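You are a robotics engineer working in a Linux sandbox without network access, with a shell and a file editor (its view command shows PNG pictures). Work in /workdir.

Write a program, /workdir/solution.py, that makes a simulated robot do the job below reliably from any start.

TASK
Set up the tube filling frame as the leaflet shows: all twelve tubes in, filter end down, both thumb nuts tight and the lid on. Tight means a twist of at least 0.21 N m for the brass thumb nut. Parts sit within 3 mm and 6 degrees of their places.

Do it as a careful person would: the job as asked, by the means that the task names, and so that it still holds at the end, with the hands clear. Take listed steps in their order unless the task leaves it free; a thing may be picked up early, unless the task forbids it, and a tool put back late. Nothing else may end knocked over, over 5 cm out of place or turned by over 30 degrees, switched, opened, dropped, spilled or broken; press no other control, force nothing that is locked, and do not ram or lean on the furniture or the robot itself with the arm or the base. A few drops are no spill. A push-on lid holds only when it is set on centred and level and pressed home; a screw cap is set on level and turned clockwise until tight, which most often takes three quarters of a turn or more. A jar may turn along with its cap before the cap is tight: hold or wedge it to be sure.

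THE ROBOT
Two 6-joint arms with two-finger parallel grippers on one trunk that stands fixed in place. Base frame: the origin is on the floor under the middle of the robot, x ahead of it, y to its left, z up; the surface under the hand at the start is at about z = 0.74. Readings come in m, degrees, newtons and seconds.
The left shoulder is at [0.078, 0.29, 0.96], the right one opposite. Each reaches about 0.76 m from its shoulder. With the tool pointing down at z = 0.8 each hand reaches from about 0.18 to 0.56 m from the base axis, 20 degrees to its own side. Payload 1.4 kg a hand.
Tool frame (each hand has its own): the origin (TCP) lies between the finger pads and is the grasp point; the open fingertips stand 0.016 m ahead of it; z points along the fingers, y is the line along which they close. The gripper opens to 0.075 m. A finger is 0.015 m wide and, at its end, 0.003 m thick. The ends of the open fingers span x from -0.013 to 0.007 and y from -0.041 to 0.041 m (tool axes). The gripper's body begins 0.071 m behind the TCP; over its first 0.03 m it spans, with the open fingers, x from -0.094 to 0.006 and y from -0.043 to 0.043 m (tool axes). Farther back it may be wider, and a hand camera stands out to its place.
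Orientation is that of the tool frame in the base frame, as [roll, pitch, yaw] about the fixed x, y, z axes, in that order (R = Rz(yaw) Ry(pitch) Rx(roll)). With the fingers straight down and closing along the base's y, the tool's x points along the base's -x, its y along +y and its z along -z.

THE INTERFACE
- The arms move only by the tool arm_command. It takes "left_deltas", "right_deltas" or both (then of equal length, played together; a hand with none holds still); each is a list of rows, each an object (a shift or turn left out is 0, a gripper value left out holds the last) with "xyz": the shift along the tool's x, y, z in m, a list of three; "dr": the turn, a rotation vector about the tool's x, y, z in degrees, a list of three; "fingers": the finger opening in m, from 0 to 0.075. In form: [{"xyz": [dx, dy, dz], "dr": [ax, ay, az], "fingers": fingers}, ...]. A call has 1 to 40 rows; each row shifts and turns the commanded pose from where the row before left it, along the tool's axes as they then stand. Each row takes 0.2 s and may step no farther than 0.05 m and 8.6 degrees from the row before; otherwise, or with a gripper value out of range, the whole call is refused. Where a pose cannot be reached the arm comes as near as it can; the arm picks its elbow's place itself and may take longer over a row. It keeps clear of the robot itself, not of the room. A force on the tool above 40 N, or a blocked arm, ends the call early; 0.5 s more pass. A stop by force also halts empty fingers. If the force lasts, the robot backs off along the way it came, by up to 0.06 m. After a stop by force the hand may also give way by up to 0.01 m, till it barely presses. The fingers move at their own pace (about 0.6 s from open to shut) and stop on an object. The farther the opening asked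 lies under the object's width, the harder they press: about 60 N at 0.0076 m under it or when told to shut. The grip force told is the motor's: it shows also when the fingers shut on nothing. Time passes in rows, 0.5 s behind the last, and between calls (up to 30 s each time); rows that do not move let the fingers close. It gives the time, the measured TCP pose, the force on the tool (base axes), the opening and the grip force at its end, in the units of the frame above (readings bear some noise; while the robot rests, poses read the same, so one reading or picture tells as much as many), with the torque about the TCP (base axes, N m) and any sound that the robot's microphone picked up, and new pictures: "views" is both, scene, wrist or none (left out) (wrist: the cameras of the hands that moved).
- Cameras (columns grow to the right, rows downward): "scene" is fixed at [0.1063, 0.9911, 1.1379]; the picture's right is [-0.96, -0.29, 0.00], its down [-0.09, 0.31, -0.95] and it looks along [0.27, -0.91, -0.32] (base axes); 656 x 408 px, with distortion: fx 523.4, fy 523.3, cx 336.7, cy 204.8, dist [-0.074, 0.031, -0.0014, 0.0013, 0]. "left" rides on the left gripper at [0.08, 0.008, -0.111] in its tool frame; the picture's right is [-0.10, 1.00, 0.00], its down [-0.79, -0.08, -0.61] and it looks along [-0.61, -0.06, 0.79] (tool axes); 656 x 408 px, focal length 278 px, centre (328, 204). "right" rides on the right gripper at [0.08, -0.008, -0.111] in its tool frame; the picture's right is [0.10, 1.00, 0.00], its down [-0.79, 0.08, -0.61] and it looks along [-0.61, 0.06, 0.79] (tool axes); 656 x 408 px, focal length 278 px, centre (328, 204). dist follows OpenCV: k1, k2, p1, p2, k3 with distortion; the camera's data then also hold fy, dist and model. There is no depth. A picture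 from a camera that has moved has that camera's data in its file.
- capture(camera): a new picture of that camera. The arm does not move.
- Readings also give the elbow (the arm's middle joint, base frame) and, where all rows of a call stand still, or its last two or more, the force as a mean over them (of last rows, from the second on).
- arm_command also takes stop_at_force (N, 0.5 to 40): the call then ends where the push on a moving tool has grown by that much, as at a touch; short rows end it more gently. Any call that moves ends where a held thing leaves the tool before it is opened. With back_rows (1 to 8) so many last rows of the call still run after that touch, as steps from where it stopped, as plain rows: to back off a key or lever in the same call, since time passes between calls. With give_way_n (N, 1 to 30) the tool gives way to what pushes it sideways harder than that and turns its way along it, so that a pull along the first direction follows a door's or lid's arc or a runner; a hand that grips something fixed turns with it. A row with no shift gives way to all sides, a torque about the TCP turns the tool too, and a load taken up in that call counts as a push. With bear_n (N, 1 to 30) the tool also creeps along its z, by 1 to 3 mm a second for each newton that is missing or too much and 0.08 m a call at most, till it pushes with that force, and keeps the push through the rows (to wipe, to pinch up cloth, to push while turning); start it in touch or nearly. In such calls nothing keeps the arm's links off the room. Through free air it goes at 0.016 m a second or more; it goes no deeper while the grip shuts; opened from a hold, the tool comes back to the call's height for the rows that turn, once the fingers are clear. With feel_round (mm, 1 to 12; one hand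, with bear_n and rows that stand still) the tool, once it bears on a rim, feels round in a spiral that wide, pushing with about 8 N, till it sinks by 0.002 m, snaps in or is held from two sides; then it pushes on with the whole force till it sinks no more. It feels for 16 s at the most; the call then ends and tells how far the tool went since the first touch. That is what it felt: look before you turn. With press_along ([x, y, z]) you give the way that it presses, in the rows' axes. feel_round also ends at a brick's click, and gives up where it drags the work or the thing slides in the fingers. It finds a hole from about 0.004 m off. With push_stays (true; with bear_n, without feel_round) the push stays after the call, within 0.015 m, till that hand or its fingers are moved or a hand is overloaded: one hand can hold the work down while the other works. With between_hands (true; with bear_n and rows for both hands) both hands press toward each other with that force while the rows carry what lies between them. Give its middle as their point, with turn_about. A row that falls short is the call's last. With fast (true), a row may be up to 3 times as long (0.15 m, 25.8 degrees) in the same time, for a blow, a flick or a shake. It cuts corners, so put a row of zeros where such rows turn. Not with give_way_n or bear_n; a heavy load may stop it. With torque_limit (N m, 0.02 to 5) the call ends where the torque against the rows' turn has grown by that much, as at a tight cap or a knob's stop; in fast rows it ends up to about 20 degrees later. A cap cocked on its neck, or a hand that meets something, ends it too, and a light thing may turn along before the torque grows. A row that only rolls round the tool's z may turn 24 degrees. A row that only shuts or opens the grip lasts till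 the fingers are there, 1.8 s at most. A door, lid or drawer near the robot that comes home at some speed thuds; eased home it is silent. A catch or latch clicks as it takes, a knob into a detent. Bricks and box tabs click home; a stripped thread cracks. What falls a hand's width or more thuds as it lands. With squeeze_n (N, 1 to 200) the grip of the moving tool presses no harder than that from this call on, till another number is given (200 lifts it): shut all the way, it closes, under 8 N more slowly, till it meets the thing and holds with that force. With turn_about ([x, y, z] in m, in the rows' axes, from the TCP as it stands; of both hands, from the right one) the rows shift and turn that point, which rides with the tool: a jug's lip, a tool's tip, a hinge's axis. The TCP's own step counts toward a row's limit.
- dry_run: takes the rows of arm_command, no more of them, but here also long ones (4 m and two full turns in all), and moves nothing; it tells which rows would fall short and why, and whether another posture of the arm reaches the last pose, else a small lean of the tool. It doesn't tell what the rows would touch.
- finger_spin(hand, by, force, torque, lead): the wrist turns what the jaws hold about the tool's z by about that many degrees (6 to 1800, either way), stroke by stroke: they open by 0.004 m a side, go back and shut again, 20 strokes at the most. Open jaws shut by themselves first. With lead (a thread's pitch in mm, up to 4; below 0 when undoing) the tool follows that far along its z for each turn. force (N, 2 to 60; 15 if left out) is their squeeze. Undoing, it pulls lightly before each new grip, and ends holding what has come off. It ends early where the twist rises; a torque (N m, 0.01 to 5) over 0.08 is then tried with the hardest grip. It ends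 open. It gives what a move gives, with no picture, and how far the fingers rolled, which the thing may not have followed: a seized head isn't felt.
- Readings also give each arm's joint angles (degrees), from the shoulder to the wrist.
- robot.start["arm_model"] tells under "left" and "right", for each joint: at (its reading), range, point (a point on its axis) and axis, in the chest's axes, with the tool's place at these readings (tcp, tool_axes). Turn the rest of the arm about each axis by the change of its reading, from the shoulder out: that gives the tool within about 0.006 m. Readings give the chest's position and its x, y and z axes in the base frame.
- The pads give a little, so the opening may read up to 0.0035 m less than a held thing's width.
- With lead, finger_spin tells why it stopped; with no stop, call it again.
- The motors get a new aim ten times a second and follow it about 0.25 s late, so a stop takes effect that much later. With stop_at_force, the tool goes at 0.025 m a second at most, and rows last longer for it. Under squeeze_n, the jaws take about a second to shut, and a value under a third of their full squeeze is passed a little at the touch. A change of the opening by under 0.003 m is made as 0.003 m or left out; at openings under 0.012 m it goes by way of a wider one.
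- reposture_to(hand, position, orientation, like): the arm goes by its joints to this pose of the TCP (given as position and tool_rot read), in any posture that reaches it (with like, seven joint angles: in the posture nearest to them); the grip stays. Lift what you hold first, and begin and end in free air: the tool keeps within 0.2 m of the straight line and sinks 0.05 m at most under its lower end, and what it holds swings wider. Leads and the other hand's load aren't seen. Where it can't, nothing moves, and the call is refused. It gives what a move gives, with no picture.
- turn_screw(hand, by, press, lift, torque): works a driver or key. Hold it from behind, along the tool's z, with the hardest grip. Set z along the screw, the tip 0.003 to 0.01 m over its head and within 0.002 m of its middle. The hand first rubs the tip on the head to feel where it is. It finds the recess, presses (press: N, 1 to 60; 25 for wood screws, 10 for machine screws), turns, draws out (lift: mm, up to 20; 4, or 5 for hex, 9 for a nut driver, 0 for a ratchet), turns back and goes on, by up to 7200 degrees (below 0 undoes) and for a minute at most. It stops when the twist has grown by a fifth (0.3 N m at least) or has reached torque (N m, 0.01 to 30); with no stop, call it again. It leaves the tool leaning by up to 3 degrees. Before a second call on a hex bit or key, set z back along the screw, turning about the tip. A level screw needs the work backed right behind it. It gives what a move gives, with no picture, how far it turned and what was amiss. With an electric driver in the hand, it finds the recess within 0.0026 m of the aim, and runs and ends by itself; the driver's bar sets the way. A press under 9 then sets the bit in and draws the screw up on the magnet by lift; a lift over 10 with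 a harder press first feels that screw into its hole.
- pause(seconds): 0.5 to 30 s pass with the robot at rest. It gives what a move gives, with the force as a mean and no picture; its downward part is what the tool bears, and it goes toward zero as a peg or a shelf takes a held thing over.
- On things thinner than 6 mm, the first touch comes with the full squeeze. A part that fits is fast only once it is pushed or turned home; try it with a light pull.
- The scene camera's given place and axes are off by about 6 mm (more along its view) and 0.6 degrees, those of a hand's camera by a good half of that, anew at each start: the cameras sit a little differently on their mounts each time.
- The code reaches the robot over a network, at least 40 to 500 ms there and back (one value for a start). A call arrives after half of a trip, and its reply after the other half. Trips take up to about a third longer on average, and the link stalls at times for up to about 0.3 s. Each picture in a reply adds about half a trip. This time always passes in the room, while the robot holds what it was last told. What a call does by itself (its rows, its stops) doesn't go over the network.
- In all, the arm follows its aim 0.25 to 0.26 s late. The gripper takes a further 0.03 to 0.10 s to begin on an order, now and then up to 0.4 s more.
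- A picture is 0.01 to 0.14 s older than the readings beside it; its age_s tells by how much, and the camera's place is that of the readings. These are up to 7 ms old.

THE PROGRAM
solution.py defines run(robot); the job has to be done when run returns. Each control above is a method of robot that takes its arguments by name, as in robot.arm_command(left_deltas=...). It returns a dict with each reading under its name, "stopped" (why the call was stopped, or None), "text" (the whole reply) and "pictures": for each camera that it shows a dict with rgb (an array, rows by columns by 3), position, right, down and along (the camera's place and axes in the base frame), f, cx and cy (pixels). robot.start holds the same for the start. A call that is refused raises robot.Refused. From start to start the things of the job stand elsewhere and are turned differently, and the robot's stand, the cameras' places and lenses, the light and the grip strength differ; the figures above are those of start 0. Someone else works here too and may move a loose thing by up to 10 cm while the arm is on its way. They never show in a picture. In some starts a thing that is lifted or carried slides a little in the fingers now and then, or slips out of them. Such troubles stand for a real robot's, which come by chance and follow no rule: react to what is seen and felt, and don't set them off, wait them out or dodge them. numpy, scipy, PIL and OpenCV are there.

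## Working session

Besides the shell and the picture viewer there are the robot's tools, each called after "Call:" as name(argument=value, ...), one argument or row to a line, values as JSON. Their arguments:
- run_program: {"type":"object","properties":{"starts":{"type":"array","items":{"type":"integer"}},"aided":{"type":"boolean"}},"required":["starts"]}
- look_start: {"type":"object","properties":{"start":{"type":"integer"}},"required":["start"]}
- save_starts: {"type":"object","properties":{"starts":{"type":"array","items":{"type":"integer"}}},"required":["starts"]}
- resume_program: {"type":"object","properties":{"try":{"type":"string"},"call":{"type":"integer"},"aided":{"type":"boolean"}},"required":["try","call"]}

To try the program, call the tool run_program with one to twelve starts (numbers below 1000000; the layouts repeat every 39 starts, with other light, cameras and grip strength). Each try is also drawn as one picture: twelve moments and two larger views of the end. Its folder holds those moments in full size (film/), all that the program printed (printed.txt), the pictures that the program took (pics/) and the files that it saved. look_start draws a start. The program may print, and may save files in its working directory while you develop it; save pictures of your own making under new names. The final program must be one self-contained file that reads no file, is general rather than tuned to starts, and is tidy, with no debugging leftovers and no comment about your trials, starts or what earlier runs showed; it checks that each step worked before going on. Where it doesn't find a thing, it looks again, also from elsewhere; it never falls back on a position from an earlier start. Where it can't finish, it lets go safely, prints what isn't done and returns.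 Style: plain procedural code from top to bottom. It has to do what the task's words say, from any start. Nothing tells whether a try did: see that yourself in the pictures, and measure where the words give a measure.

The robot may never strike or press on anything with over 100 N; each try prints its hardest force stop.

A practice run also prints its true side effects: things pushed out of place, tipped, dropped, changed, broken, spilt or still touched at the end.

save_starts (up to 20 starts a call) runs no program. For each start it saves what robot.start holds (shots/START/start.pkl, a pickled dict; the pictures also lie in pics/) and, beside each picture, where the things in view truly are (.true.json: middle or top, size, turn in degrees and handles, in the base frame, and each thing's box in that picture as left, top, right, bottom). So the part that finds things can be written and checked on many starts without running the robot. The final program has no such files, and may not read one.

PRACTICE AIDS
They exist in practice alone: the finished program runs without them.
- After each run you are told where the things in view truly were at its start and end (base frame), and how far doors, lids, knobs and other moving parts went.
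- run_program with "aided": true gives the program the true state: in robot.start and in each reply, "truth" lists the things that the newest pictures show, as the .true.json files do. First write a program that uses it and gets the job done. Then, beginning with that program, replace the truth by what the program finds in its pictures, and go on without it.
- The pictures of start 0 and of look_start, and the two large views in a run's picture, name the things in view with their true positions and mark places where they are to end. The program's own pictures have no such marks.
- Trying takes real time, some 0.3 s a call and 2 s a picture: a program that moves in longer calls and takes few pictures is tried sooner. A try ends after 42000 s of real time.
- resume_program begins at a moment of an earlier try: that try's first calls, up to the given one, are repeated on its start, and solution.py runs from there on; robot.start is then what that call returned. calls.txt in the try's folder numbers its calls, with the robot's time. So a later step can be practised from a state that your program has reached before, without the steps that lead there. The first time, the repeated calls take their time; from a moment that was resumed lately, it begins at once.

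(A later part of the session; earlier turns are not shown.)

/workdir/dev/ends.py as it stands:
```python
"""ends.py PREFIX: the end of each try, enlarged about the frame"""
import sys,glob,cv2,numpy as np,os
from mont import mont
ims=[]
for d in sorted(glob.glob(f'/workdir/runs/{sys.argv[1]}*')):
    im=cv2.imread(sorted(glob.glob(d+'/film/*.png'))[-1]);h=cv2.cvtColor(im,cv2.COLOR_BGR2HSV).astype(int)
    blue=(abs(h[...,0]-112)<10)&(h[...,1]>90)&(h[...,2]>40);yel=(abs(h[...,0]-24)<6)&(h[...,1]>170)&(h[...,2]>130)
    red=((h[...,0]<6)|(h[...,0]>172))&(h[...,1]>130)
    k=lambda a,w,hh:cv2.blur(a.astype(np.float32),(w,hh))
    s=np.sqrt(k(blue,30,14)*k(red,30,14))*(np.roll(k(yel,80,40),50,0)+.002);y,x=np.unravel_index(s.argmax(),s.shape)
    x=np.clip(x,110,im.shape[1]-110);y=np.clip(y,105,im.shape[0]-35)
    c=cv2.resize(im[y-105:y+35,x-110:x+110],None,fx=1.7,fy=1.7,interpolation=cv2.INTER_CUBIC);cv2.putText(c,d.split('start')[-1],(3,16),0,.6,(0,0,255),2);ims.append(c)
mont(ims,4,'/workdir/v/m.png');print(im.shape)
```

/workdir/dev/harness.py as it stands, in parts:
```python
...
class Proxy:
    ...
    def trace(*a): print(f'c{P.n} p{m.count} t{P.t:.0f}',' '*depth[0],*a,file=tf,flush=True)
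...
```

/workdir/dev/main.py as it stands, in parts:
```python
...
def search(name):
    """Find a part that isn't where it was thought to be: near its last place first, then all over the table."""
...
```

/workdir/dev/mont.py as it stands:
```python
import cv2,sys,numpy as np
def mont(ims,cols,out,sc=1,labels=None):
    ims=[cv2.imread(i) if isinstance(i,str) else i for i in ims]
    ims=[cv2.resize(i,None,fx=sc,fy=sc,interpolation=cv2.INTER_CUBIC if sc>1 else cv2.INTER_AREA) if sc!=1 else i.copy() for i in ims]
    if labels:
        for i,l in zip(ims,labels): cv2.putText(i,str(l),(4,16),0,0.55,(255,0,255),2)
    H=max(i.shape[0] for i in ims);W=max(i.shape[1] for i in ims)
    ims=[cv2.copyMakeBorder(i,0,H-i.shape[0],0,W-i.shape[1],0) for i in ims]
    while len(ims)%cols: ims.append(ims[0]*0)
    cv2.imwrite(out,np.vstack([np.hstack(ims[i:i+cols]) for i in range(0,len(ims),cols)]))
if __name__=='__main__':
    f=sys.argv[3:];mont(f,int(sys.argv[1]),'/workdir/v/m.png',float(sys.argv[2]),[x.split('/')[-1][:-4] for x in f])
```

Call:
run_program(
  starts=[1248,1251,1254,1257,1260,1263,1266,1269,1272,1276,1279,1283],
)

```text
start 1248: the program ran to its end; ended at 1739 s after 682 calls; force stops 0; side effects: none; picture: runs/065_start1248/film.png
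truly, at the start (base frame, m): filling frame base middle [0.391, -0.006, 0.816], turned -179.0 degrees; red rubber pad middle [0.568, 0.364, 0.744], turned -100.0 degrees; white tube block middle [0.447, 0.34, 0.755], turned -98.0 degrees; cork-tipped tube middle [0.317, 0.347, 0.796], turned -81.0 degrees; cork-tipped tube middle [0.322, 0.315, 0.796], turned -81.0 degrees; cork-tipped tube middle [0.327, 0.284, 0.796], turned -81.0 degrees; cork-tipped tube middle [0.331, 0.252, 0.796], turned -81.0 degrees; cork-tipped tube middle [0.336, 0.221, 0.796], turned -81.0 degrees; cork-tipped tube middle [0.341, 0.189, 0.796], turned -81.0 degrees; cork-tipped tube middle [0.281, 0.341, 0.796], turned -81.0 degrees; cork-tipped tube middle [0.286, 0.31, 0.796], turned -81.0 degrees; cork-tipped tube middle [0.291, 0.278, 0.796], turned -81.0 degrees; cork-tipped tube middle [0.296, 0.247, 0.796], turned -81.0 degrees; cork-tipped tube middle [0.301, 0.215, 0.796], turned -81.0 degrees; cork-tipped tube middle [0.306, 0.183, 0.796], turned -81.0 degrees; black sleeve middle [0.399, 0.164, 0.775], turned 71.0 degrees
truly, at the end (base frame, m): filling frame base middle [0.386, 0.038, 0.816], turned -159.0 degrees; red rubber pad middle [0.386, 0.038, 0.76], turned 21.0 degrees; white tube block middle [0.386, 0.038, 0.779], turned -159.0 degrees; cork-tipped tube middle [0.378, 0.02, 0.814], turned -129.0 degrees; cork-tipped tube middle [0.394, 0.056, 0.814], turned -144.0 degrees; cork-tipped tube middle [0.351, 0.01, 0.814], turned -69.0 degrees; cork-tipped tube middle [0.368, 0.046, 0.814], turned -144.0 degrees; cork-tipped tube middle [0.342, 0.036, 0.814], turned -127.0 degrees; cork-tipped tube middle [0.315, 0.026, 0.814], turned -114.0 degrees; cork-tipped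 tube middle [0.456, 0.05, 0.814], turned 156.0 degrees; cork-tipped tube middle [0.43, 0.04, 0.814], turned -114.0 degrees; cork-tipped tube middle [0.446, 0.076, 0.814], turned -130.0 degrees; cork-tipped tube middle [0.404, 0.03, 0.814], turned -130.0 degrees; cork-tipped tube middle [0.42, 0.066, 0.814], turned -144.0 degrees; cork-tipped tube middle [0.325, 0.0, 0.814], turned -145.0 degrees; black sleeve middle [0.281, -0.002, 0.829], turned 44.0 degrees
Trying again: stopped in row 8 (right hand): the held thing left the tool; the commanded pose is now the measured one

start 1251: the program ran to its end; ended at 2623 s after 941 calls; force stops 0; side effects: none; picture: runs/065_start1251/film.png
truly, at the start (base frame, m): filling frame base middle [0.531, 0.087, 0.816], turned -93.0 degrees; red rubber pad middle [0.652, 0.332, 0.744], turned 94.0 degrees; white tube block middle [0.503, 0.415, 0.755], turned -79.0 degrees; cork-tipped tube middle [0.366, 0.454, 0.796], turned -85.0 degrees; cork-tipped tube middle [0.368, 0.422, 0.796], turned -85.0 degrees; cork-tipped tube middle [0.371, 0.39, 0.796], turned -85.0 degrees; cork-tipped tube middle [0.374, 0.359, 0.796], turned -85.0 degrees; cork-tipped tube middle [0.377, 0.327, 0.796], turned -85.0 degrees; cork-tipped tube middle [0.38, 0.295, 0.796], turned -85.0 degrees; cork-tipped tube middle [0.33, 0.451, 0.796], turned -85.0 degrees; cork-tipped tube middle [0.333, 0.419, 0.796], turned -85.0 degrees; cork-tipped tube middle [0.335, 0.387, 0.796], turned -85.0 degrees; cork-tipped tube middle [0.338, 0.355, 0.796], turned -85.0 degrees; cork-tipped tube middle [0.341, 0.324, 0.796], turned -85.0 degrees; cork-tipped tube middle [0.344, 0.292, 0.796], turned -85.0 degrees; black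 sleeve middle [0.441, 0.136, 0.775], turned 148.0 degrees
truly, at the end (base frame, m): filling frame base middle [0.412, 0.06, 0.816], turned -132.0 degrees; red rubber pad middle [0.412, 0.06, 0.76], turned 48.0 degrees; white tube block middle [0.412, 0.06, 0.779], turned 48.0 degrees; cork-tipped tube middle [0.374, 0.038, 0.814], turned -162.0 degrees; cork-tipped tube middle [0.355, 0.017, 0.814], turned -131.0 degrees; cork-tipped tube middle [0.393, 0.059, 0.814], turned -131.0 degrees; cork-tipped tube middle [0.43, 0.1, 0.814], turned -116.0 degrees; cork-tipped tube middle [0.449, 0.121, 0.814], turned -117.0 degrees; cork-tipped tube middle [0.411, 0.079, 0.814], turned -101.0 degrees; cork-tipped tube middle [0.395, 0.02, 0.814], turned -41.0 degrees; cork-tipped tube middle [0.376, -0.001, 0.814], turned -131.0 degrees; cork-tipped tube middle [0.414, 0.04, 0.814], turned -132.0 degrees; cork-tipped tube middle [0.451, 0.082, 0.814], turned -126.0 degrees; cork-tipped tube middle [0.469, 0.103, 0.814], turned -120.0 degrees; cork-tipped tube middle [0.432, 0.061, 0.814], turned -129.0 degrees; black sleeve middle [0.487, 0.143, 0.829], turned 162.0 degrees
Trying again: stopped in row 5 (right hand): the held thing left the tool; the commanded pose is now the measured one
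Trying again: stopped in row 26 (right hand): the held thing left the tool; the commanded pose is now the measured one
Trying again: the lid is nowhere to be seen
Trying again: the lid is nowhere to be seen
Trying again: the lid is nowhere to be seen
Trying again: the lid is nowhere to be seen
Trying again: the lid is nowhere to be seen
Trying again: the lid is nowhere to be seen
Trying again: the lid is nowhere to be seen
Giving up: the lid is nowhere to be seen - not done: lid

start 1254: the program ran to its end; ended at 1783 s after 867 calls; force stops 0; side effects: none; picture: runs/065_start1254/film.png
truly, at the start (base frame, m): filling frame base middle [0.486, -0.165, 0.816], turned -90.0 degrees; red rubber pad middle [0.608, 0.31, 0.744], turned -93.0 degrees; white tube block middle [0.521, 0.265, 0.755], turned -87.0 degrees; cork-tipped tube middle [0.376, 0.298, 0.796], turned -84.0 degrees; cork-tipped tube middle [0.379, 0.267, 0.796], turned -84.0 degrees; cork-tipped tube middle [0.383, 0.235, 0.796], turned -84.0 degrees; cork-tipped tube middle [0.386, 0.203, 0.796], turned -84.0 degrees; cork-tipped tube middle [0.39, 0.171, 0.796], turned -84.0 degrees; cork-tipped tube middle [0.393, 0.139, 0.796], turned -84.0 degrees; cork-tipped tube middle [0.34, 0.295, 0.796], turned -84.0 degrees; cork-tipped tube middle [0.344, 0.263, 0.796], turned -84.0 degrees; cork-tipped tube middle [0.347, 0.231, 0.796], turned -84.0 degrees; cork-tipped tube middle [0.351, 0.199, 0.796], turned -84.0 degrees; cork-tipped tube middle [0.354, 0.167, 0.796], turned -84.0 degrees; cork-tipped tube middle [0.358, 0.135, 0.796], turned -84.0 degrees; black sleeve middle [0.371, -0.453, 0.775], turned -99.0 degrees
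truly, at the end (base frame, m): filling frame base middle [0.387, -0.142, 0.816], turned -51.0 degrees; red rubber pad middle [0.387, -0.142, 0.76], turned -51.0 degrees; white tube block middle [0.387, -0.143, 0.779], turned -51.0 degrees; cork-tipped tube middle [0.385, -0.162, 0.814], turned -142.0 degrees; cork-tipped tube middle [0.407, -0.144, 0.814], turned -127.0 degrees; cork-tipped tube middle [0.389, -0.123, 0.814], turned -127.0 degrees; cork-tipped tube middle [0.372, -0.101, 0.814], turned -126.0 degrees; cork-tipped tube middle [0.332, -0.096, 0.814], turned -126.0 degrees; cork-tipped tube middle [0.355, -0.079, 0.814], turned -121.0 degrees; cork-tipped tube middle [0.42, -0.206, 0.814], turned -96.0 degrees; cork-tipped tube middle [0.442, -0.188, 0.814], turned -82.0 degrees; cork-tipped tube middle [0.402, -0.184, 0.814], turned -127.0 degrees; cork-tipped tube middle [0.424, -0.167, 0.814], turned -112.0 degrees; cork-tipped tube middle [0.367, -0.14, 0.814], turned -142.0 degrees; cork-tipped tube middle [0.35, -0.118, 0.814], turned -115.0 degrees; black sleeve middle [0.457, -0.23, 0.829], turned -57.0 degrees

start 1257: the program ran to its end; ended at 1989 s after 822 calls; force stops 0; side effects: none; picture: runs/065_start1257/film.png
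truly, at the start (base frame, m): filling frame base middle [0.5, 0.003, 0.816], turned -100.0 degrees; red rubber pad middle [0.587, 0.328, 0.744], turned -82.0 degrees; white tube block middle [0.447, 0.29, 0.755], turned -84.0 degrees; cork-tipped tube middle [0.308, 0.383, 0.796], turned -84.0 degrees; cork-tipped tube middle [0.311, 0.351, 0.796], turned -84.0 degrees; cork-tipped tube middle [0.314, 0.319, 0.796], turned -84.0 degrees; cork-tipped tube middle [0.317, 0.287, 0.796], turned -84.0 degrees; cork-tipped tube middle [0.32, 0.255, 0.796], turned -84.0 degrees; cork-tipped tube middle [0.323, 0.223, 0.796], turned -84.0 degrees; cork-tipped tube middle [0.272, 0.379, 0.796], turned -84.0 degrees; cork-tipped tube middle [0.275, 0.347, 0.796], turned -84.0 degrees; cork-tipped tube middle [0.278, 0.315, 0.796], turned -84.0 degrees; cork-tipped tube middle [0.281, 0.284, 0.796], turned -84.0 degrees; cork-tipped tube middle [0.284, 0.252, 0.796], turned -84.0 degrees; cork-tipped tube middle [0.287, 0.22, 0.796], turned -84.0 degrees; black sleeve middle [0.296, -0.202, 0.775], turned 42.0 degrees
truly, at the end (base frame, m): filling frame base middle [0.318, -0.002, 0.816], turned -81.0 degrees; red rubber pad middle [0.318, -0.001, 0.76], turned 99.0 degrees; white tube block middle [0.318, -0.002, 0.779], turned 99.0 degrees; cork-tipped tube middle [0.297, 0.038, 0.814], turned -170.0 degrees; cork-tipped tube middle [0.302, 0.01, 0.814], turned -141.0 degrees; cork-tipped tube middle [0.329, 0.014, 0.814], turned -157.0 degrees; cork-tipped tube middle [0.325, 0.042, 0.814], turned -141.0 degrees; cork-tipped tube middle [0.32, 0.069, 0.814], turned -156.0 degrees; cork-tipped tube middle [0.293, 0.065, 0.814], turned -142.0 degrees; cork-tipped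 tube middle [0.311, -0.045, 0.814], turned -170.0 degrees; cork-tipped tube middle [0.315, -0.073, 0.814], turned -65.0 degrees; cork-tipped tube middle [0.306, -0.017, 0.814], turned -141.0 degrees; black sleeve middle [0.3, 0.109, 0.829], turned 69.0 degrees; black sleeve middle [0.335, -0.113, 0.829], turned 123.0 degrees; funnel tray middle [0.318, -0.001, 0.877], turned 99.0 degrees; yellow lid middle [0.317, -0.001, 0.897], turned -81.0 degrees
Trying again: stopped in row 27 (left hand): the force on the tool changed by as much as was asked; the commanded pose now lies on the row's line, as far along as the tool got

start 1260: the program ran to its end; ended at 2053 s after 851 calls; force stops 0; side effects: none; picture: runs/065_start1260/film.png
truly, at the start (base frame, m): filling frame base middle [0.568, -0.079, 0.816], turned 3.0 degrees; red rubber pad middle [0.725, 0.271, 0.744], turned -89.0 degrees; white tube block middle [0.6, 0.228, 0.755], turned -101.0 degrees; cork-tipped tube middle [0.497, 0.296, 0.796], turned -98.0 degrees; cork-tipped tube middle [0.492, 0.265, 0.796], turned -98.0 degrees; cork-tipped tube middle [0.488, 0.233, 0.796], turned -98.0 degrees; cork-tipped tube middle [0.483, 0.201, 0.796], turned -98.0 degrees; cork-tipped tube middle [0.479, 0.17, 0.796], turned -98.0 degrees; cork-tipped tube middle [0.474, 0.138, 0.796], turned -98.0 degrees; cork-tipped tube middle [0.461, 0.301, 0.796], turned -98.0 degrees; cork-tipped tube middle [0.457, 0.27, 0.796], turned -98.0 degrees; cork-tipped tube middle [0.452, 0.238, 0.796], turned -98.0 degrees; cork-tipped tube middle [0.448, 0.206, 0.796], turned -98.0 degrees; cork-tipped tube middle [0.443, 0.175, 0.796], turned -98.0 degrees; cork-tipped tube middle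 [0.439, 0.143, 0.796], turned -98.0 degrees; black sleeve middle [0.403, 0.046, 0.775], turned 55.0 degrees
truly, at the end (base frame, m): filling frame base middle [0.409, -0.075, 0.816], turned -87.0 degrees; red rubber pad middle [0.409, -0.076, 0.76], turned -87.0 degrees; white tube block middle [0.408, -0.075, 0.779], turned 93.0 degrees; cork-tipped tube middle [0.392, -0.034, 0.814], turned 168.0 degrees; cork-tipped tube middle [0.421, -0.033, 0.814], turned -162.0 degrees; cork-tipped tube middle [0.422, -0.06, 0.814], turned -131.0 degrees; cork-tipped tube middle [0.394, -0.062, 0.814], turned -162.0 degrees; cork-tipped tube middle [0.419, -0.005, 0.814], turned -147.0 degrees; cork-tipped tube middle [0.391, -0.006, 0.814], turned -148.0 degrees; cork-tipped tube middle [0.396, -0.118, 0.814], turned -147.0 degrees; cork-tipped tube middle [0.398, -0.146, 0.814], turned -133.0 degrees; cork-tipped tube middle [0.426, -0.145, 0.814], turned -133.0 degrees; cork-tipped tube middle [0.423, -0.089, 0.814], turned -132.0 degrees; cork-tipped tube middle [0.395, -0.09, 0.814], turned -177.0 degrees; black sleeve middle [0.403, 0.037, 0.829], turned 51.0 degrees; black sleeve middle [0.414, -0.187, 0.829], turned 45.0 degrees

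start 1263: the program ran to its end; ended at 1938 s after 734 calls; force stops 0; side effects: none; picture: runs/065_start1263/film.png
truly, at the start (base frame, m): filling frame base middle [0.425, 0.064, 0.816], turned 19.0 degrees; red rubber pad middle [0.689, 0.278, 0.744], turned 73.0 degrees; white tube block middle [0.437, 0.376, 0.755], turned 92.0 degrees; cork-tipped tube middle [0.331, 0.355, 0.796], turned -81.0 degrees; cork-tipped tube middle [0.336, 0.324, 0.796], turned -81.0 degrees; cork-tipped tube middle [0.341, 0.292, 0.796], turned -81.0 degrees; cork-tipped tube middle [0.346, 0.261, 0.796], turned -81.0 degrees; cork-tipped tube middle [0.351, 0.229, 0.796], turned -81.0 degrees; cork-tipped tube middle [0.356, 0.197, 0.796], turned -81.0 degrees; cork-tipped tube middle [0.295, 0.35, 0.796], turned -81.0 degrees; cork-tipped tube middle [0.3, 0.318, 0.796], turned -81.0 degrees; cork-tipped tube middle [0.306, 0.287, 0.796], turned -81.0 degrees; cork-tipped tube middle [0.311, 0.255, 0.796], turned -81.0 degrees; cork-tipped tube middle [0.316, 0.223, 0.796], turned -81.0 degrees; cork-tipped tube middle [0.321, 0.192, 0.796], turned -81.0 degrees; black sleeve middle [0.519, -0.098, 0.775], turned 65.0 degrees
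truly, at the end (base frame, m): filling frame base middle [0.385, 0.061, 0.816], turned 17.0 degrees; red rubber pad middle [0.385, 0.06, 0.76], turned -163.0 degrees; white tube block middle [0.385, 0.061, 0.779], turned 17.0 degrees; cork-tipped tube middle [0.394, 0.078, 0.814], turned -89.0 degrees; cork-tipped tube middle [0.376, 0.044, 0.814], turned -133.0 degrees; cork-tipped tube middle [0.368, 0.07, 0.814], turned -141.0 degrees; cork-tipped tube middle [0.322, 0.027, 0.814], turned -87.0 degrees; cork-tipped tube middle [0.341, 0.062, 0.814], turned -148.0 degrees; cork-tipped tube middle [0.314, 0.054, 0.814], turned -103.0 degrees; cork-tipped tube middle [0.456, 0.068, 0.814], turned -118.0 degrees; cork-tipped tube middle [0.43, 0.059, 0.814], turned -89.0 degrees; cork-tipped tube middle [0.448, 0.095, 0.814], turned -150.0 degrees; cork-tipped tube middle [0.403, 0.051, 0.814], turned -88.0 degrees; cork-tipped tube middle [0.421, 0.086, 0.814], turned -88.0 degrees; cork-tipped tube middle [0.35, 0.035, 0.814], turned -103.0 degrees; black sleeve middle [0.278, 0.028, 0.829], turned 108.0 degrees
Trying again: stopped in row 6 (left hand): the held thing left the tool; the commanded pose is now the measured one

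start 1266: the program ran to its end; ended at 1771 s after 746 calls; force stops 0; side effects: none; picture: runs/065_start1266/film.png
truly, at the start (base frame, m): filling frame base middle [0.566, 0.109, 0.816], turned -112.0 degrees; red rubber pad middle [0.557, 0.423, 0.744], turned 111.0 degrees; white tube block middle [0.435, 0.453, 0.755], turned -88.0 degrees; cork-tipped tube middle [0.318, 0.392, 0.796], turned -76.0 degrees; cork-tipped tube middle [0.326, 0.361, 0.796], turned -76.0 degrees; cork-tipped tube middle [0.334, 0.33, 0.796], turned -76.0 degrees; cork-tipped tube middle [0.342, 0.299, 0.796], turned -76.0 degrees; cork-tipped tube middle [0.349, 0.268, 0.796], turned -76.0 degrees; cork-tipped tube middle [0.357, 0.237, 0.796], turned -76.0 degrees; cork-tipped tube middle [0.283, 0.383, 0.796], turned -76.0 degrees; cork-tipped tube middle [0.291, 0.352, 0.796], turned -76.0 degrees; cork-tipped tube middle [0.299, 0.321, 0.796], turned -76.0 degrees; cork-tipped tube middle [0.307, 0.29, 0.796], turned -76.0 degrees; cork-tipped tube middle [0.315, 0.259, 0.796], turned -76.0 degrees; cork-tipped tube middle [0.323, 0.228, 0.796], turned -76.0 degrees; black sleeve middle [0.26, -0.081, 0.775], turned -121.0 degrees
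truly, at the end (base frame, m): filling frame base middle [0.368, 0.109, 0.816], turned -158.0 degrees; red rubber pad middle [0.368, 0.109, 0.76], turned 22.0 degrees; white tube block middle [0.368, 0.109, 0.779], turned -158.0 degrees; cork-tipped tube middle [0.334, 0.08, 0.814], turned -113.0 degrees; cork-tipped tube middle [0.375, 0.127, 0.814], turned -143.0 degrees; cork-tipped tube middle [0.349, 0.116, 0.814], turned -113.0 degrees; cork-tipped tube middle [0.308, 0.069, 0.814], turned -83.0 degrees; cork-tipped tube middle [0.323, 0.106, 0.814], turned -146.0 degrees; cork-tipped tube middle [0.298, 0.095, 0.814], turned -112.0 degrees; cork-tipped tube middle [0.412, 0.112, 0.814], turned -97.0 degrees; cork-tipped tube middle [0.438, 0.122, 0.814], turned -111.0 degrees; cork-tipped tube middle [0.427, 0.148, 0.814], turned -143.0 degrees; cork-tipped tube middle [0.386, 0.101, 0.814], turned -79.0 degrees; cork-tipped tube middle [0.401, 0.137, 0.814], turned -83.0 degrees; cork-tipped tube middle [0.36, 0.09, 0.814], turned -23.0 degrees; black sleeve middle [0.471, 0.151, 0.829], turned -70.0 degrees
Trying again: the right arm can't reach there

start 1269: the program ran to its end; ended at 963 s after 344 calls; force stops 0; side effects: none; picture: runs/065_start1269/film.png
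truly, at the start (base frame, m): filling frame base middle [0.511, 0.142, 0.816], turned 157.0 degrees; red rubber pad middle [0.615, 0.406, 0.744], turned -85.0 degrees; white tube block middle [0.452, 0.441, 0.755], turned -80.0 degrees; cork-tipped tube middle [0.332, 0.419, 0.796], turned -97.0 degrees; cork-tipped tube middle [0.327, 0.388, 0.796], turned -97.0 degrees; cork-tipped tube middle [0.323, 0.356, 0.796], turned -97.0 degrees; cork-tipped tube middle [0.319, 0.324, 0.796], turned -97.0 degrees; cork-tipped tube middle [0.315, 0.292, 0.796], turned -97.0 degrees; cork-tipped tube middle [0.311, 0.261, 0.796], turned -97.0 degrees; cork-tipped tube middle [0.296, 0.424, 0.796], turned -97.0 degrees; cork-tipped tube middle [0.292, 0.392, 0.796], turned -97.0 degrees; cork-tipped tube middle [0.288, 0.36, 0.796], turned -97.0 degrees; cork-tipped tube middle [0.284, 0.329, 0.796], turned -97.0 degrees; cork-tipped tube middle [0.279, 0.297, 0.796], turned -97.0 degrees; cork-tipped tube middle [0.275, 0.265, 0.796], turned -97.0 degrees; black sleeve middle [0.302, -0.04, 0.775], turned 45.0 degrees
truly, at the end (base frame, m): filling frame base middle [0.385, 0.067, 0.816], turned -172.0 degrees; red rubber pad middle [0.385, 0.067, 0.76], turned 7.0 degrees; white tube block middle [0.385, 0.067, 0.779], turned -172.0 degrees; cork-tipped tube middle [0.331, 0.388, 0.796], turned -97.0 degrees; cork-tipped tube middle [0.327, 0.356, 0.796], turned -97.0 degrees; cork-tipped tube middle [0.323, 0.325, 0.796], turned -97.0 degrees; cork-tipped tube middle [0.32, 0.293, 0.796], turned -97.0 degrees; cork-tipped tube middle [0.39, 0.166, 0.744], turned -172.0 degrees; cork-tipped tube middle [0.299, 0.424, 0.796], turned -97.0 degrees; cork-tipped tube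 middle [0.4, 0.055, 0.814], turned -96.0 degrees; cork-tipped tube middle [0.424, 0.087, 0.814], turned -82.0 degrees; cork-tipped tube middle [0.428, 0.059, 0.814], turned -97.0 degrees; cork-tipped tube middle [0.453, 0.09, 0.814], turned -143.0 degrees; cork-tipped tube middle [0.456, 0.063, 0.814], turned -52.0 degrees; black sleeve middle [0.302, -0.04, 0.775], turned 45.0 degrees; black sleeve middle [0.265, -0.123, 0.775], turned -159.0 degrees
Trying again: stopped in row 10 (left hand): the held thing left the tool; the commanded pose is now the measured one
Trying again: the tube is nowhere to be seen
Trying again: the tube is nowhere to be seen
Trying again: the tube is nowhere to be seen
Trying again: the tube is nowhere to be seen
Trying again: the tube is nowhere to be seen
Trying again: the tube is nowhere to be seen
Trying again: the tube is nowhere to be seen
Giving up: the tube is nowhere to be seen - not done: tube 6, tube 7, tube 8, tube 9, tube 10, tube 11, tube 12, sleeve 1, sleeve 2, tray, nut 1, nut 2, tight nut 1, tight nut 2, lid

start 1272: the program ran to its end; ended at 1990 s after 748 calls; force stops 0; side effects: none; picture: runs/065_start1272/film.png
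truly, at the start (base frame, m): filling frame base middle [0.546, 0.114, 0.816], turned -71.0 degrees; red rubber pad middle [0.642, 0.476, 0.744], turned -96.0 degrees; white tube block middle [0.475, 0.494, 0.755], turned 105.0 degrees; cork-tipped tube middle [0.3, 0.39, 0.796], turned -77.0 degrees; cork-tipped tube middle [0.308, 0.359, 0.796], turned -77.0 degrees; cork-tipped tube middle [0.315, 0.328, 0.796], turned -77.0 degrees; cork-tipped tube middle [0.322, 0.297, 0.796], turned -77.0 degrees; cork-tipped tube middle [0.329, 0.266, 0.796], turned -77.0 degrees; cork-tipped tube middle [0.336, 0.234, 0.796], turned -77.0 degrees; cork-tipped tube middle [0.265, 0.382, 0.796], turned -77.0 degrees; cork-tipped tube middle [0.273, 0.351, 0.796], turned -77.0 degrees; cork-tipped tube middle [0.28, 0.32, 0.796], turned -77.0 degrees; cork-tipped tube middle [0.287, 0.289, 0.796], turned -77.0 degrees; cork-tipped tube middle [0.294, 0.257, 0.796], turned -77.0 degrees; cork-tipped tube middle [0.301, 0.226, 0.796], turned -77.0 degrees; black sleeve middle [0.389, 0.007, 0.775], turned 174.0 degrees
truly, at the end (base frame, m): filling frame base middle [0.383, 0.094, 0.816], turned -133.0 degrees; red rubber pad middle [0.383, 0.094, 0.76], turned -133.0 degrees; white tube block middle [0.383, 0.095, 0.779], turned 47.0 degrees; cork-tipped tube middle [0.382, 0.115, 0.814], turned -148.0 degrees; cork-tipped tube middle [0.42, 0.155, 0.814], turned -115.0 degrees; cork-tipped tube middle [0.401, 0.135, 0.814], turned -118.0 degrees; cork-tipped tube middle [0.363, 0.094, 0.814], turned -118.0 degrees; cork-tipped tube middle [0.344, 0.074, 0.814], turned -133.0 degrees; cork-tipped tube middle [0.325, 0.053, 0.814], turned -103.0 degrees; cork-tipped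 tube middle [0.402, 0.095, 0.814], turned -104.0 degrees; cork-tipped tube middle [0.44, 0.136, 0.814], turned -103.0 degrees; cork-tipped tube middle [0.421, 0.116, 0.814], turned 162.0 degrees; cork-tipped tube middle [0.383, 0.075, 0.814], turned -134.0 degrees; cork-tipped tube middle [0.365, 0.054, 0.814], turned -133.0 degrees; cork-tipped tube middle [0.345, 0.034, 0.814], turned -58.0 degrees; black sleeve middle [0.306, 0.012, 0.829], turned -171.0 degrees

start 1276: the program ran to its end; ended at 1809 s after 820 calls; force stops 0; side effects: none; picture: runs/065_start1276/film.png
truly, at the start (base frame, m): filling frame base middle [0.486, -0.056, 0.816], turned -75.0 degrees; red rubber pad middle [0.666, 0.265, 0.744], turned 92.0 degrees; white tube block middle [0.503, 0.279, 0.755], turned -101.0 degrees; cork-tipped tube middle [0.379, 0.295, 0.796], turned -93.0 degrees; cork-tipped tube middle [0.378, 0.263, 0.796], turned -93.0 degrees; cork-tipped tube middle [0.376, 0.231, 0.796], turned -93.0 degrees; cork-tipped tube middle [0.374, 0.199, 0.796], turned -93.0 degrees; cork-tipped tube middle [0.373, 0.167, 0.796], turned -93.0 degrees; cork-tipped tube middle [0.371, 0.135, 0.796], turned -93.0 degrees; cork-tipped tube middle [0.343, 0.297, 0.796], turned -93.0 degrees; cork-tipped tube middle [0.342, 0.265, 0.796], turned -93.0 degrees; cork-tipped tube middle [0.34, 0.233, 0.796], turned -93.0 degrees; cork-tipped tube middle [0.338, 0.201, 0.796], turned -93.0 degrees; cork-tipped tube middle [0.337, 0.169, 0.796], turned -93.0 degrees; cork-tipped tube middle [0.335, 0.137, 0.796], turned -93.0 degrees; black sleeve middle [0.619, -0.032, 0.775], turned -44.0 degrees
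truly, at the end (base frame, m): filling frame base middle [0.386, -0.051, 0.816], turned -120.0 degrees; red rubber pad middle [0.386, -0.052, 0.76], turned -120.0 degrees; white tube block middle [0.386, -0.051, 0.779], turned -120.0 degrees; cork-tipped tube middle [0.353, -0.08, 0.814], turned -120.0 degrees; cork-tipped tube middle [0.419, -0.021, 0.814], turned -136.0 degrees; cork-tipped tube middle [0.366, -0.056, 0.814], turned -127.0 degrees; cork-tipped tube middle [0.38, -0.032, 0.814], turned -137.0 degrees; cork-tipped tube middle [0.395, -0.007, 0.814], turned -121.0 degrees; cork-tipped tube middle [0.409, 0.017, 0.814], turned -90.0 degrees; cork-tipped tube middle [0.362, -0.118, 0.814], turned -150.0 degrees; cork-tipped tube middle [0.377, -0.094, 0.814], turned -151.0 degrees; cork-tipped tube middle [0.391, -0.07, 0.814], turned -128.0 degrees; cork-tipped tube middle [0.339, -0.104, 0.814], turned -140.0 degrees; cork-tipped tube middle [0.405, -0.046, 0.814], turned -122.0 degrees; cork-tipped tube middle [0.433, 0.002, 0.814], turned -92.0 degrees; black sleeve middle [0.442, 0.046, 0.829], turned -30.0 degrees

start 1279: the program ran to its end; ended at 2186 s after 1288 calls; force stops 0; side effects: none; picture: runs/065_start1279/film.png
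truly, at the start (base frame, m): filling frame base middle [0.588, 0.0, 0.816], turned 164.0 degrees; red rubber pad middle [0.758, 0.234, 0.744], turned -91.0 degrees; white tube block middle [0.639, 0.272, 0.755], turned -93.0 degrees; cork-tipped tube middle [0.549, 0.306, 0.796], turned -93.0 degrees; cork-tipped tube middle [0.548, 0.274, 0.796], turned -93.0 degrees; cork-tipped tube middle [0.546, 0.242, 0.796], turned -93.0 degrees; cork-tipped tube middle [0.545, 0.21, 0.796], turned -93.0 degrees; cork-tipped tube middle [0.543, 0.178, 0.796], turned -93.0 degrees; cork-tipped tube middle [0.542, 0.146, 0.796], turned -93.0 degrees; cork-tipped tube middle [0.513, 0.307, 0.796], turned -93.0 degrees; cork-tipped tube middle [0.512, 0.275, 0.796], turned -93.0 degrees; cork-tipped tube middle [0.51, 0.243, 0.796], turned -93.0 degrees; cork-tipped tube middle [0.509, 0.211, 0.796], turned -93.0 degrees; cork-tipped tube middle [0.507, 0.179, 0.796], turned -93.0 degrees; cork-tipped tube middle [0.506, 0.147, 0.796], turned -93.0 degrees; black sleeve middle [0.695, -0.293, 0.775], turned 73.0 degrees
truly, at the end (base frame, m): filling frame base middle [0.447, -0.054, 0.816], turned -90.0 degrees; red rubber pad middle [0.447, -0.054, 0.76], turned -90.0 degrees; white tube block middle [0.448, -0.054, 0.779], turned -90.0 degrees; cork-tipped tube middle [0.433, -0.068, 0.814], turned 179.0 degrees; cork-tipped tube middle [0.433, -0.04, 0.814], turned -150.0 degrees; cork-tipped tube middle [0.462, 0.016, 0.814], turned -165.0 degrees; cork-tipped tube middle [0.434, -0.012, 0.814], turned -180.0 degrees; cork-tipped tube middle [0.434, 0.016, 0.814], turned -90.0 degrees; cork-tipped tube middle [0.433, -0.123, 0.814], turned -151.0 degrees; cork-tipped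 tube middle [0.461, -0.124, 0.814], turned -135.0 degrees; cork-tipped tube middle [0.461, -0.096, 0.814], turned -136.0 degrees; cork-tipped tube middle [0.433, -0.096, 0.814], turned -167.0 degrees; cork-tipped tube middle [0.461, -0.068, 0.814], turned -135.0 degrees; cork-tipped tube middle [0.461, -0.04, 0.814], turned -150.0 degrees; black sleeve middle [0.448, 0.058, 0.829], turned 124.0 degrees; black sleeve middle [0.446, -0.166, 0.829], turned 169.0 degrees
Trying again: the left hand has met something

start 1283: the program ran to its end; ended at 2257 s after 912 calls; force stops 0; side effects: none; picture: runs/065_start1283/film.png
truly, at the start (base frame, m): filling frame base middle [0.495, 0.112, 0.816], turned -75.0 degrees; red rubber pad middle [0.763, 0.419, 0.744], turned 93.0 degrees; white tube block middle [0.512, 0.455, 0.755], turned -84.0 degrees; cork-tipped tube middle [0.43, 0.462, 0.796], turned -95.0 degrees; cork-tipped tube middle [0.428, 0.43, 0.796], turned -95.0 degrees; cork-tipped tube middle [0.425, 0.398, 0.796], turned -95.0 degrees; cork-tipped tube middle [0.422, 0.366, 0.796], turned -95.0 degrees; cork-tipped tube middle [0.419, 0.334, 0.796], turned -95.0 degrees; cork-tipped tube middle [0.416, 0.302, 0.796], turned -95.0 degrees; cork-tipped tube middle [0.395, 0.465, 0.796], turned -95.0 degrees; cork-tipped tube middle [0.392, 0.433, 0.796], turned -95.0 degrees; cork-tipped tube middle [0.389, 0.401, 0.796], turned -95.0 degrees; cork-tipped tube middle [0.386, 0.369, 0.796], turned -95.0 degrees; cork-tipped tube middle [0.383, 0.337, 0.796], turned -95.0 degrees; cork-tipped tube middle [0.381, 0.306, 0.796], turned -95.0 degrees; black sleeve middle [0.589, -0.138, 0.775], turned 61.0 degrees
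truly, at the end (base frame, m): filling frame base middle [0.377, 0.048, 0.816], turned -114.0 degrees; red rubber pad middle [0.377, 0.048, 0.76], turned -114.0 degrees; white tube block middle [0.377, 0.048, 0.779], turned 66.0 degrees; cork-tipped tube middle [0.393, 0.118, 0.814], turned -144.0 degrees; cork-tipped tube middle [0.381, 0.092, 0.814], turned -129.0 degrees; cork-tipped tube middle [0.37, 0.067, 0.814], turned -128.0 degrees; cork-tipped tube middle [0.418, 0.107, 0.814], turned -113.0 degrees; cork-tipped tube middle [0.347, 0.016, 0.814], turned -128.0 degrees; cork-tipped tube middle [0.396, 0.056, 0.814], turned -128.0 degrees; cork-tipped tube middle [0.359, 0.041, 0.814], turned -127.0 degrees; cork-tipped tube middle [0.407, 0.081, 0.814], turned -113.0 degrees; cork-tipped tube middle [0.336, -0.01, 0.814], turned -111.0 degrees; cork-tipped tube middle [0.385, 0.03, 0.814], turned -128.0 degrees; cork-tipped tube middle [0.373, 0.005, 0.814], turned 171.0 degrees; cork-tipped tube middle [0.362, -0.021, 0.814], turned -144.0 degrees; black sleeve middle [0.331, -0.054, 0.829], turned 94.0 degrees
Trying again: stopped in row 26 (left hand): the held thing left the tool; the commanded pose is now the measured one
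Trying again: the right hand has met something
```

```bash
cd /workdir; cd dev; export PYTHONPATH=.:$PYTHONPATH; python3 ends.py 065; ls ../runs/065_start1251/ ; ls ../runs/065_start1251/pics | wc -l; ls ../runs/065_start1251/pics | tail -3
```

```text
(400, 640, 3)
calls.txt
film
film.png
pics
printed.txt
solution.py
810
998_right.png
999_right.json
999_right.png
```

View /workdir/v/m.png

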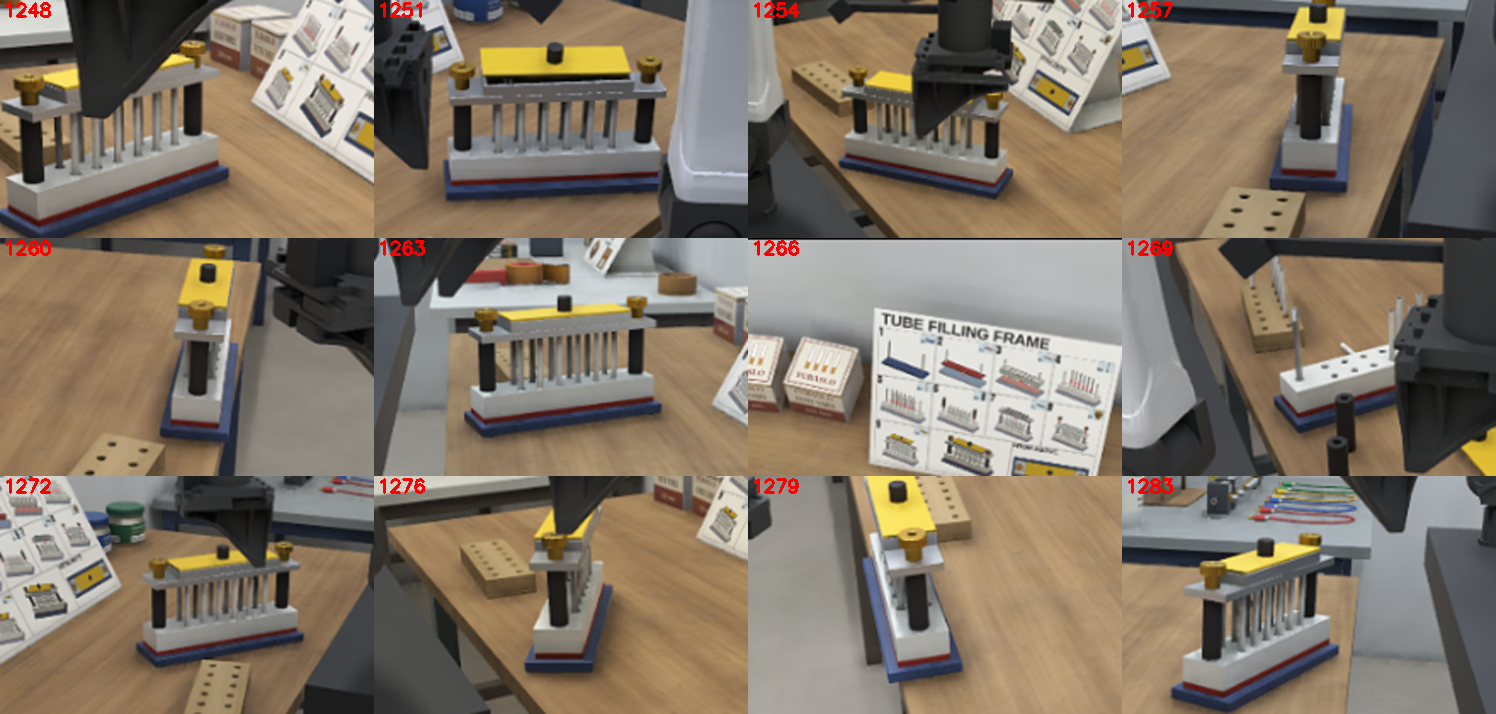

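View /workdir/runs/065_start1251/film.png

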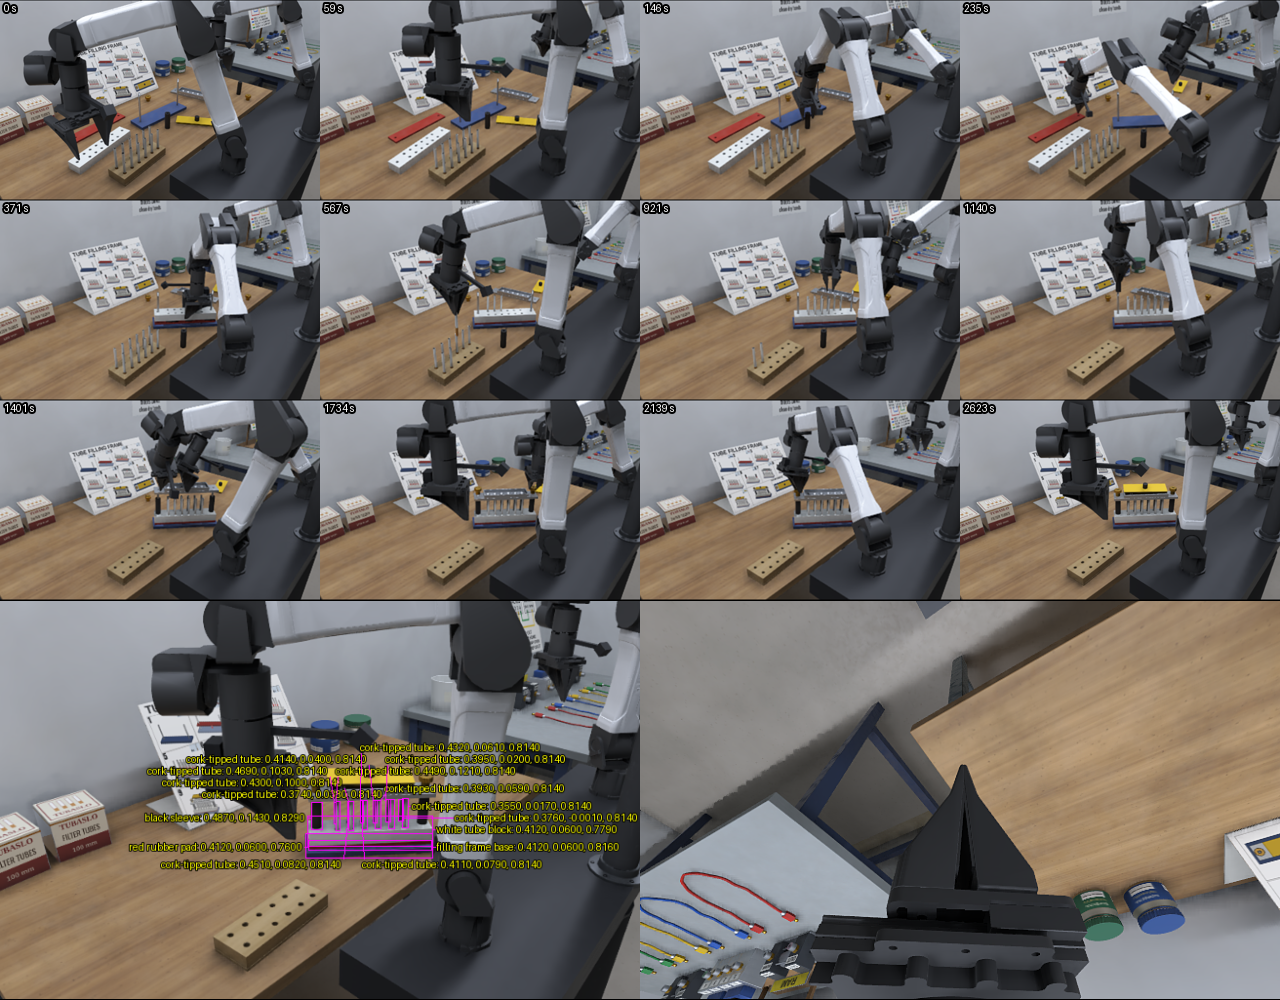

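```bash
cd /workdir/dev; export PYTHONPATH=.:$PYTHONPATH; cat t119.py; python3 t119.py 2>&1 | cut -c1-200 | tail -70; python3 - <<'E'
import glob,cv2
from mont import mont
ims=[cv2.imread(sorted(glob.glob(f'/workdir/runs/065_start{s}/film/*.png'))[-1]) for s in (1266,1269)]
mont(ims,2,'/workdir/v/m.png')
E
```

```text
from dbg import *
import sys,glob
# where the hand was at each slip, and how far inland
for f in sorted(glob.glob('/workdir/runs/0[3-9]*/log.pkl')):
    run=f.split('/')[-2]
    if 'left the tool' not in open(f.replace('log.pkl','trace.txt')).read(): continue
    try: T=np.load(f.replace('log.pkl','table.npz'))['inland']
    except Exception: continue
    fh=open(f,'rb')
    while True:
        try: d=pickle.load(fh)
        except EOFError: break
        s=d['reply'].get('stopped') or ''
        if 'left the tool' in s:
            h='left' if 'left hand' in s else 'right';p=np.array(d['reply'][h+'_position'])*1000-(0,0,740)
            print(run,d['n'],s[11:17],len(d['args'].get(h+'_deltas',[])),p.round(),'inland',T[m.cells(p[None])][0])
031_start23 272 row 18 33 [271. -11. 169.] inland 48.0
031_start23 292 row 20 33 [274. -14. 168.] inland 52.0
035_start202 91 row 7  8 [568. 312. 109.] inland 241.8
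036_start198 26 row 9  14 [ 508. -388.   78.] inland 162.0
037_start215 729 row 9  11 [ 737. -221.   15.] inland 163.9
037_start232 180 row 5  7 [510. 506. 128.] inland 96.0
039_start221 24 row 5  5 [507. -31.  40.] inland 182.0
039_start226 103 row 3  12 [ 678. -472.   19.] inland 220.0
040_start204 793 row 7  8 [ 396. -522.  115.] inland 140.0
041_start218 49 row 8  22 [429. 286. 204.] inland 210.0
041_start219 538 row 5  8 [ 457. -375.  117.] inland 174.0
041_start223 92 row 6  8 [588. 165. 127.] inland 142.0
041_start223 653 row 5  5 [ 448. -284.   51.] inland 186.0
043_start449 23 row 7  8 [ 494. -226.  117.] inland 124.8
045_start250 704 row 5  8 [ 313. -105.  108.] inland 104.0
045_start256 181 row 5  8 [560. 470.  99.] inland 202.0
047_start313 59 row 7  8 [585. 254. 120.] inland 104.0
047_start318 892 row 8  8 [ 420. -558.  129.] inland 90.0
047_start326 846 row 23 30 [514. 142. 177.] inland 174.0
048_start336 91 row 5  8 [557. 316. 100.] inland 122.0
049_start338 796 row 5  8 [ 494. -181.  102.] inland 170.0
049_start343 872 row 25 30 [ 434. -179.  167.] inland 33.97
049_start343 877 row 29 29 [ 428. -183.  166.] inland 27.58
049_start343 881 row 29 29 [ 429. -182.  168.] inland 29.58
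049_start344 583 row 6  7 [ 622. -432.  129.] inland 220.0
049_start344 615 row 10 17 [ 440. -210.  231.] inland 130.0
049_start349 693 row 8  8 [ 604. -372.  121.] inland 240.0
049_start357 25 row 8  12 [ 414. -561.   75.] inland 84.0
050_start1016 118 row 5  5 [390. 662.  57.] inland 136.0
050_start1026 26 row 26 30 [438. 408. 191.] inland 74.8
050_start1047 527 row 4  8 [369. -66. 102.] inland 108.0
051_start1026 574 row 4  8 [480. 469.  81.] inland 116.0
055_start1057 163 row 9  34 [504. 117. 215.] inland 143.6
055_start1057 174 row 4  8 [525.  94.  81.] inland 162.0
055_start1083 789 row 4  8 [ 510. -242.   94.] inland 234.0
055_start1090 163 row 5  5 [505. 503.  53.] inland 100.0
056_start1098 609 row 5  5 [ 555. -394.   48.] inland 252.0
056_start1128 701 row 5  5 [ 514. -482.   50.] inland 106.0
058_start1146 72 row 15 25 [498. 261. 216.] inland 209.4
058_start1150 463 row 4  8 [ 666. -218.  137.] inland 126.25
058_start1152 25 row 8  13 [284. -54. 156.] inland 56.0
058_start1152 111 row 5  7 [465. 449. 120.] inland 214.0
059_start1189 88 row 26 26 [ 434. -175.  114.] inland 164.0
060_start1189 163 row 17 24 [ 381. -150.  218.] inland 118.0
062_start1197 802 row 23 29 [365. -16. 171.] inland 50.0
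062_start1200 23 row 5  5 [ 404. -163.   48.] inland 128.0
062_start1202 120 row 1  7 [565. 315.  57.] inland 256.0
062_start1202 573 row 7  8 [ 373. -238.  122.] inland 65.2
062_start1203 128 row 7  25 [476. 468. 233.] inland 220.0
062_start1228 507 row 4  29 [ 337. -168.  195.] inland 80.0
062_start1234 784 row 22 30 [422. -48. 171.] inland 62.0
```

View /workdir/v/m.png

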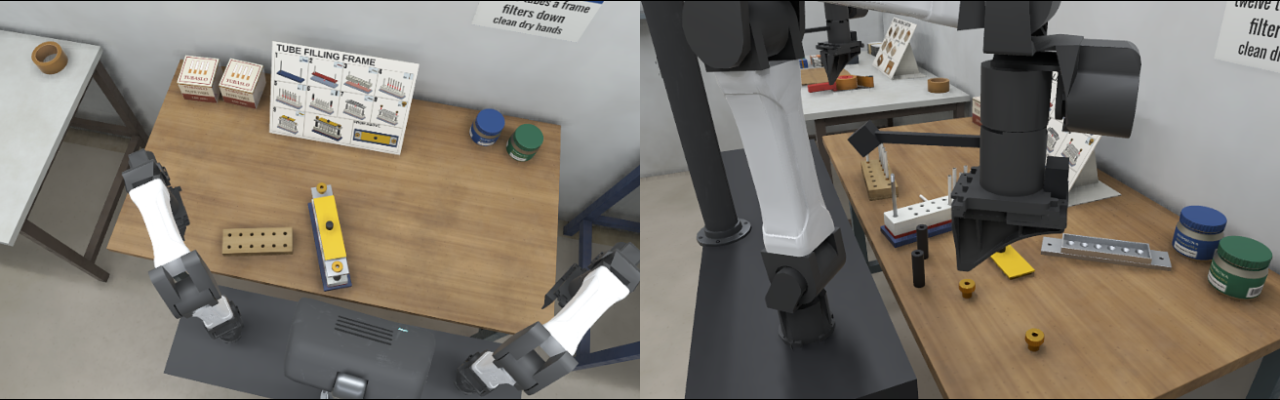

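```bash
cd /workdir/dev; export PYTHONPATH=.:$PYTHONPATH; python3 - <<'E'
import glob,re,collections
c=collections.Counter();n=0
for f in sorted(glob.glob('/workdir/runs/0[3-9]*/trace.txt')):
    L=open(f).read().split('\n');n+=1;last=None
    for l in L:
        g=re.search(r' (pick|put_in_frame|put_on_table) (left|right) (\w+)',l)
        if g: last=g[3],g[1]
        if '!' in l and 'left the tool' in l: c[last]+=1
print(n,c)
E
tail -75 ../runs/065_start1269/calls.txt | head -12; ls ../runs/065_start1269/pics/*.png | wc -l; ls ../runs/065_start1269/pics | sort -n | grep png | tr '\n' ' ' | cut -c1-4000 | tr ' ' '\n' | sed -n 85,112p | tr '\n' ' '; cat ../runs/065_start1269/pics/$(ls ../runs/065_start1269/pics | grep json | sort -n | sed -n 100p)
```

```text
199 Counter({('nut', 'put_in_frame'): 11, ('nut', 'pick'): 10, ('lid', 'pick'): 7, ('pad', 'pick'): 6, ('block', 'pick'): 5, ('lid', 'put_on_table'): 2, ('block', 'put_in_frame'): 2, ('tray', 'pick'): 2, ('sleeve', 'put_on_table'): 2, ('sleeve', 'pick'): 2, ('pad', 'put_in_frame'): 2})
270 679.8 s arm_command
271 684.2 s arm_command
272 686.7 s arm_command
273 689.5 s arm_command
274 698.0 s arm_command
275 703.0 s arm_command
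276 708.8 s arm_command
277 714.4 s arm_command
278 720.8 s arm_command
279 723.7 s arm_command
280 728.7 s arm_command
281 734.1 s arm_command
190
245_left.png 249_left.png 250_right.png 254_left.png 255_left.png 256_right.png 259_left.png 260_left.png 267_left.png 268_left.png 271_left.png 272_left.png 273_left.png 274_left.png 275_left.png 277_left.png 278_left.png 279_right.png 280_left.png 281_right.png 282_right.png 283_right.png 284_left.png 285_left.png 287_right.png 288_right.png 289_left.png 290_left.png {"position": [0.442, 0.2418, 0.8785], "right": [0.3195, 0.9476, -0.0014], "down": [0.2034, -0.0672, 0.9768], "along": [0.9255, -0.3123, -0.2142], "f": 277.6, "cx": 328.0, "cy": 204.0, "age_s": 0.034}
```

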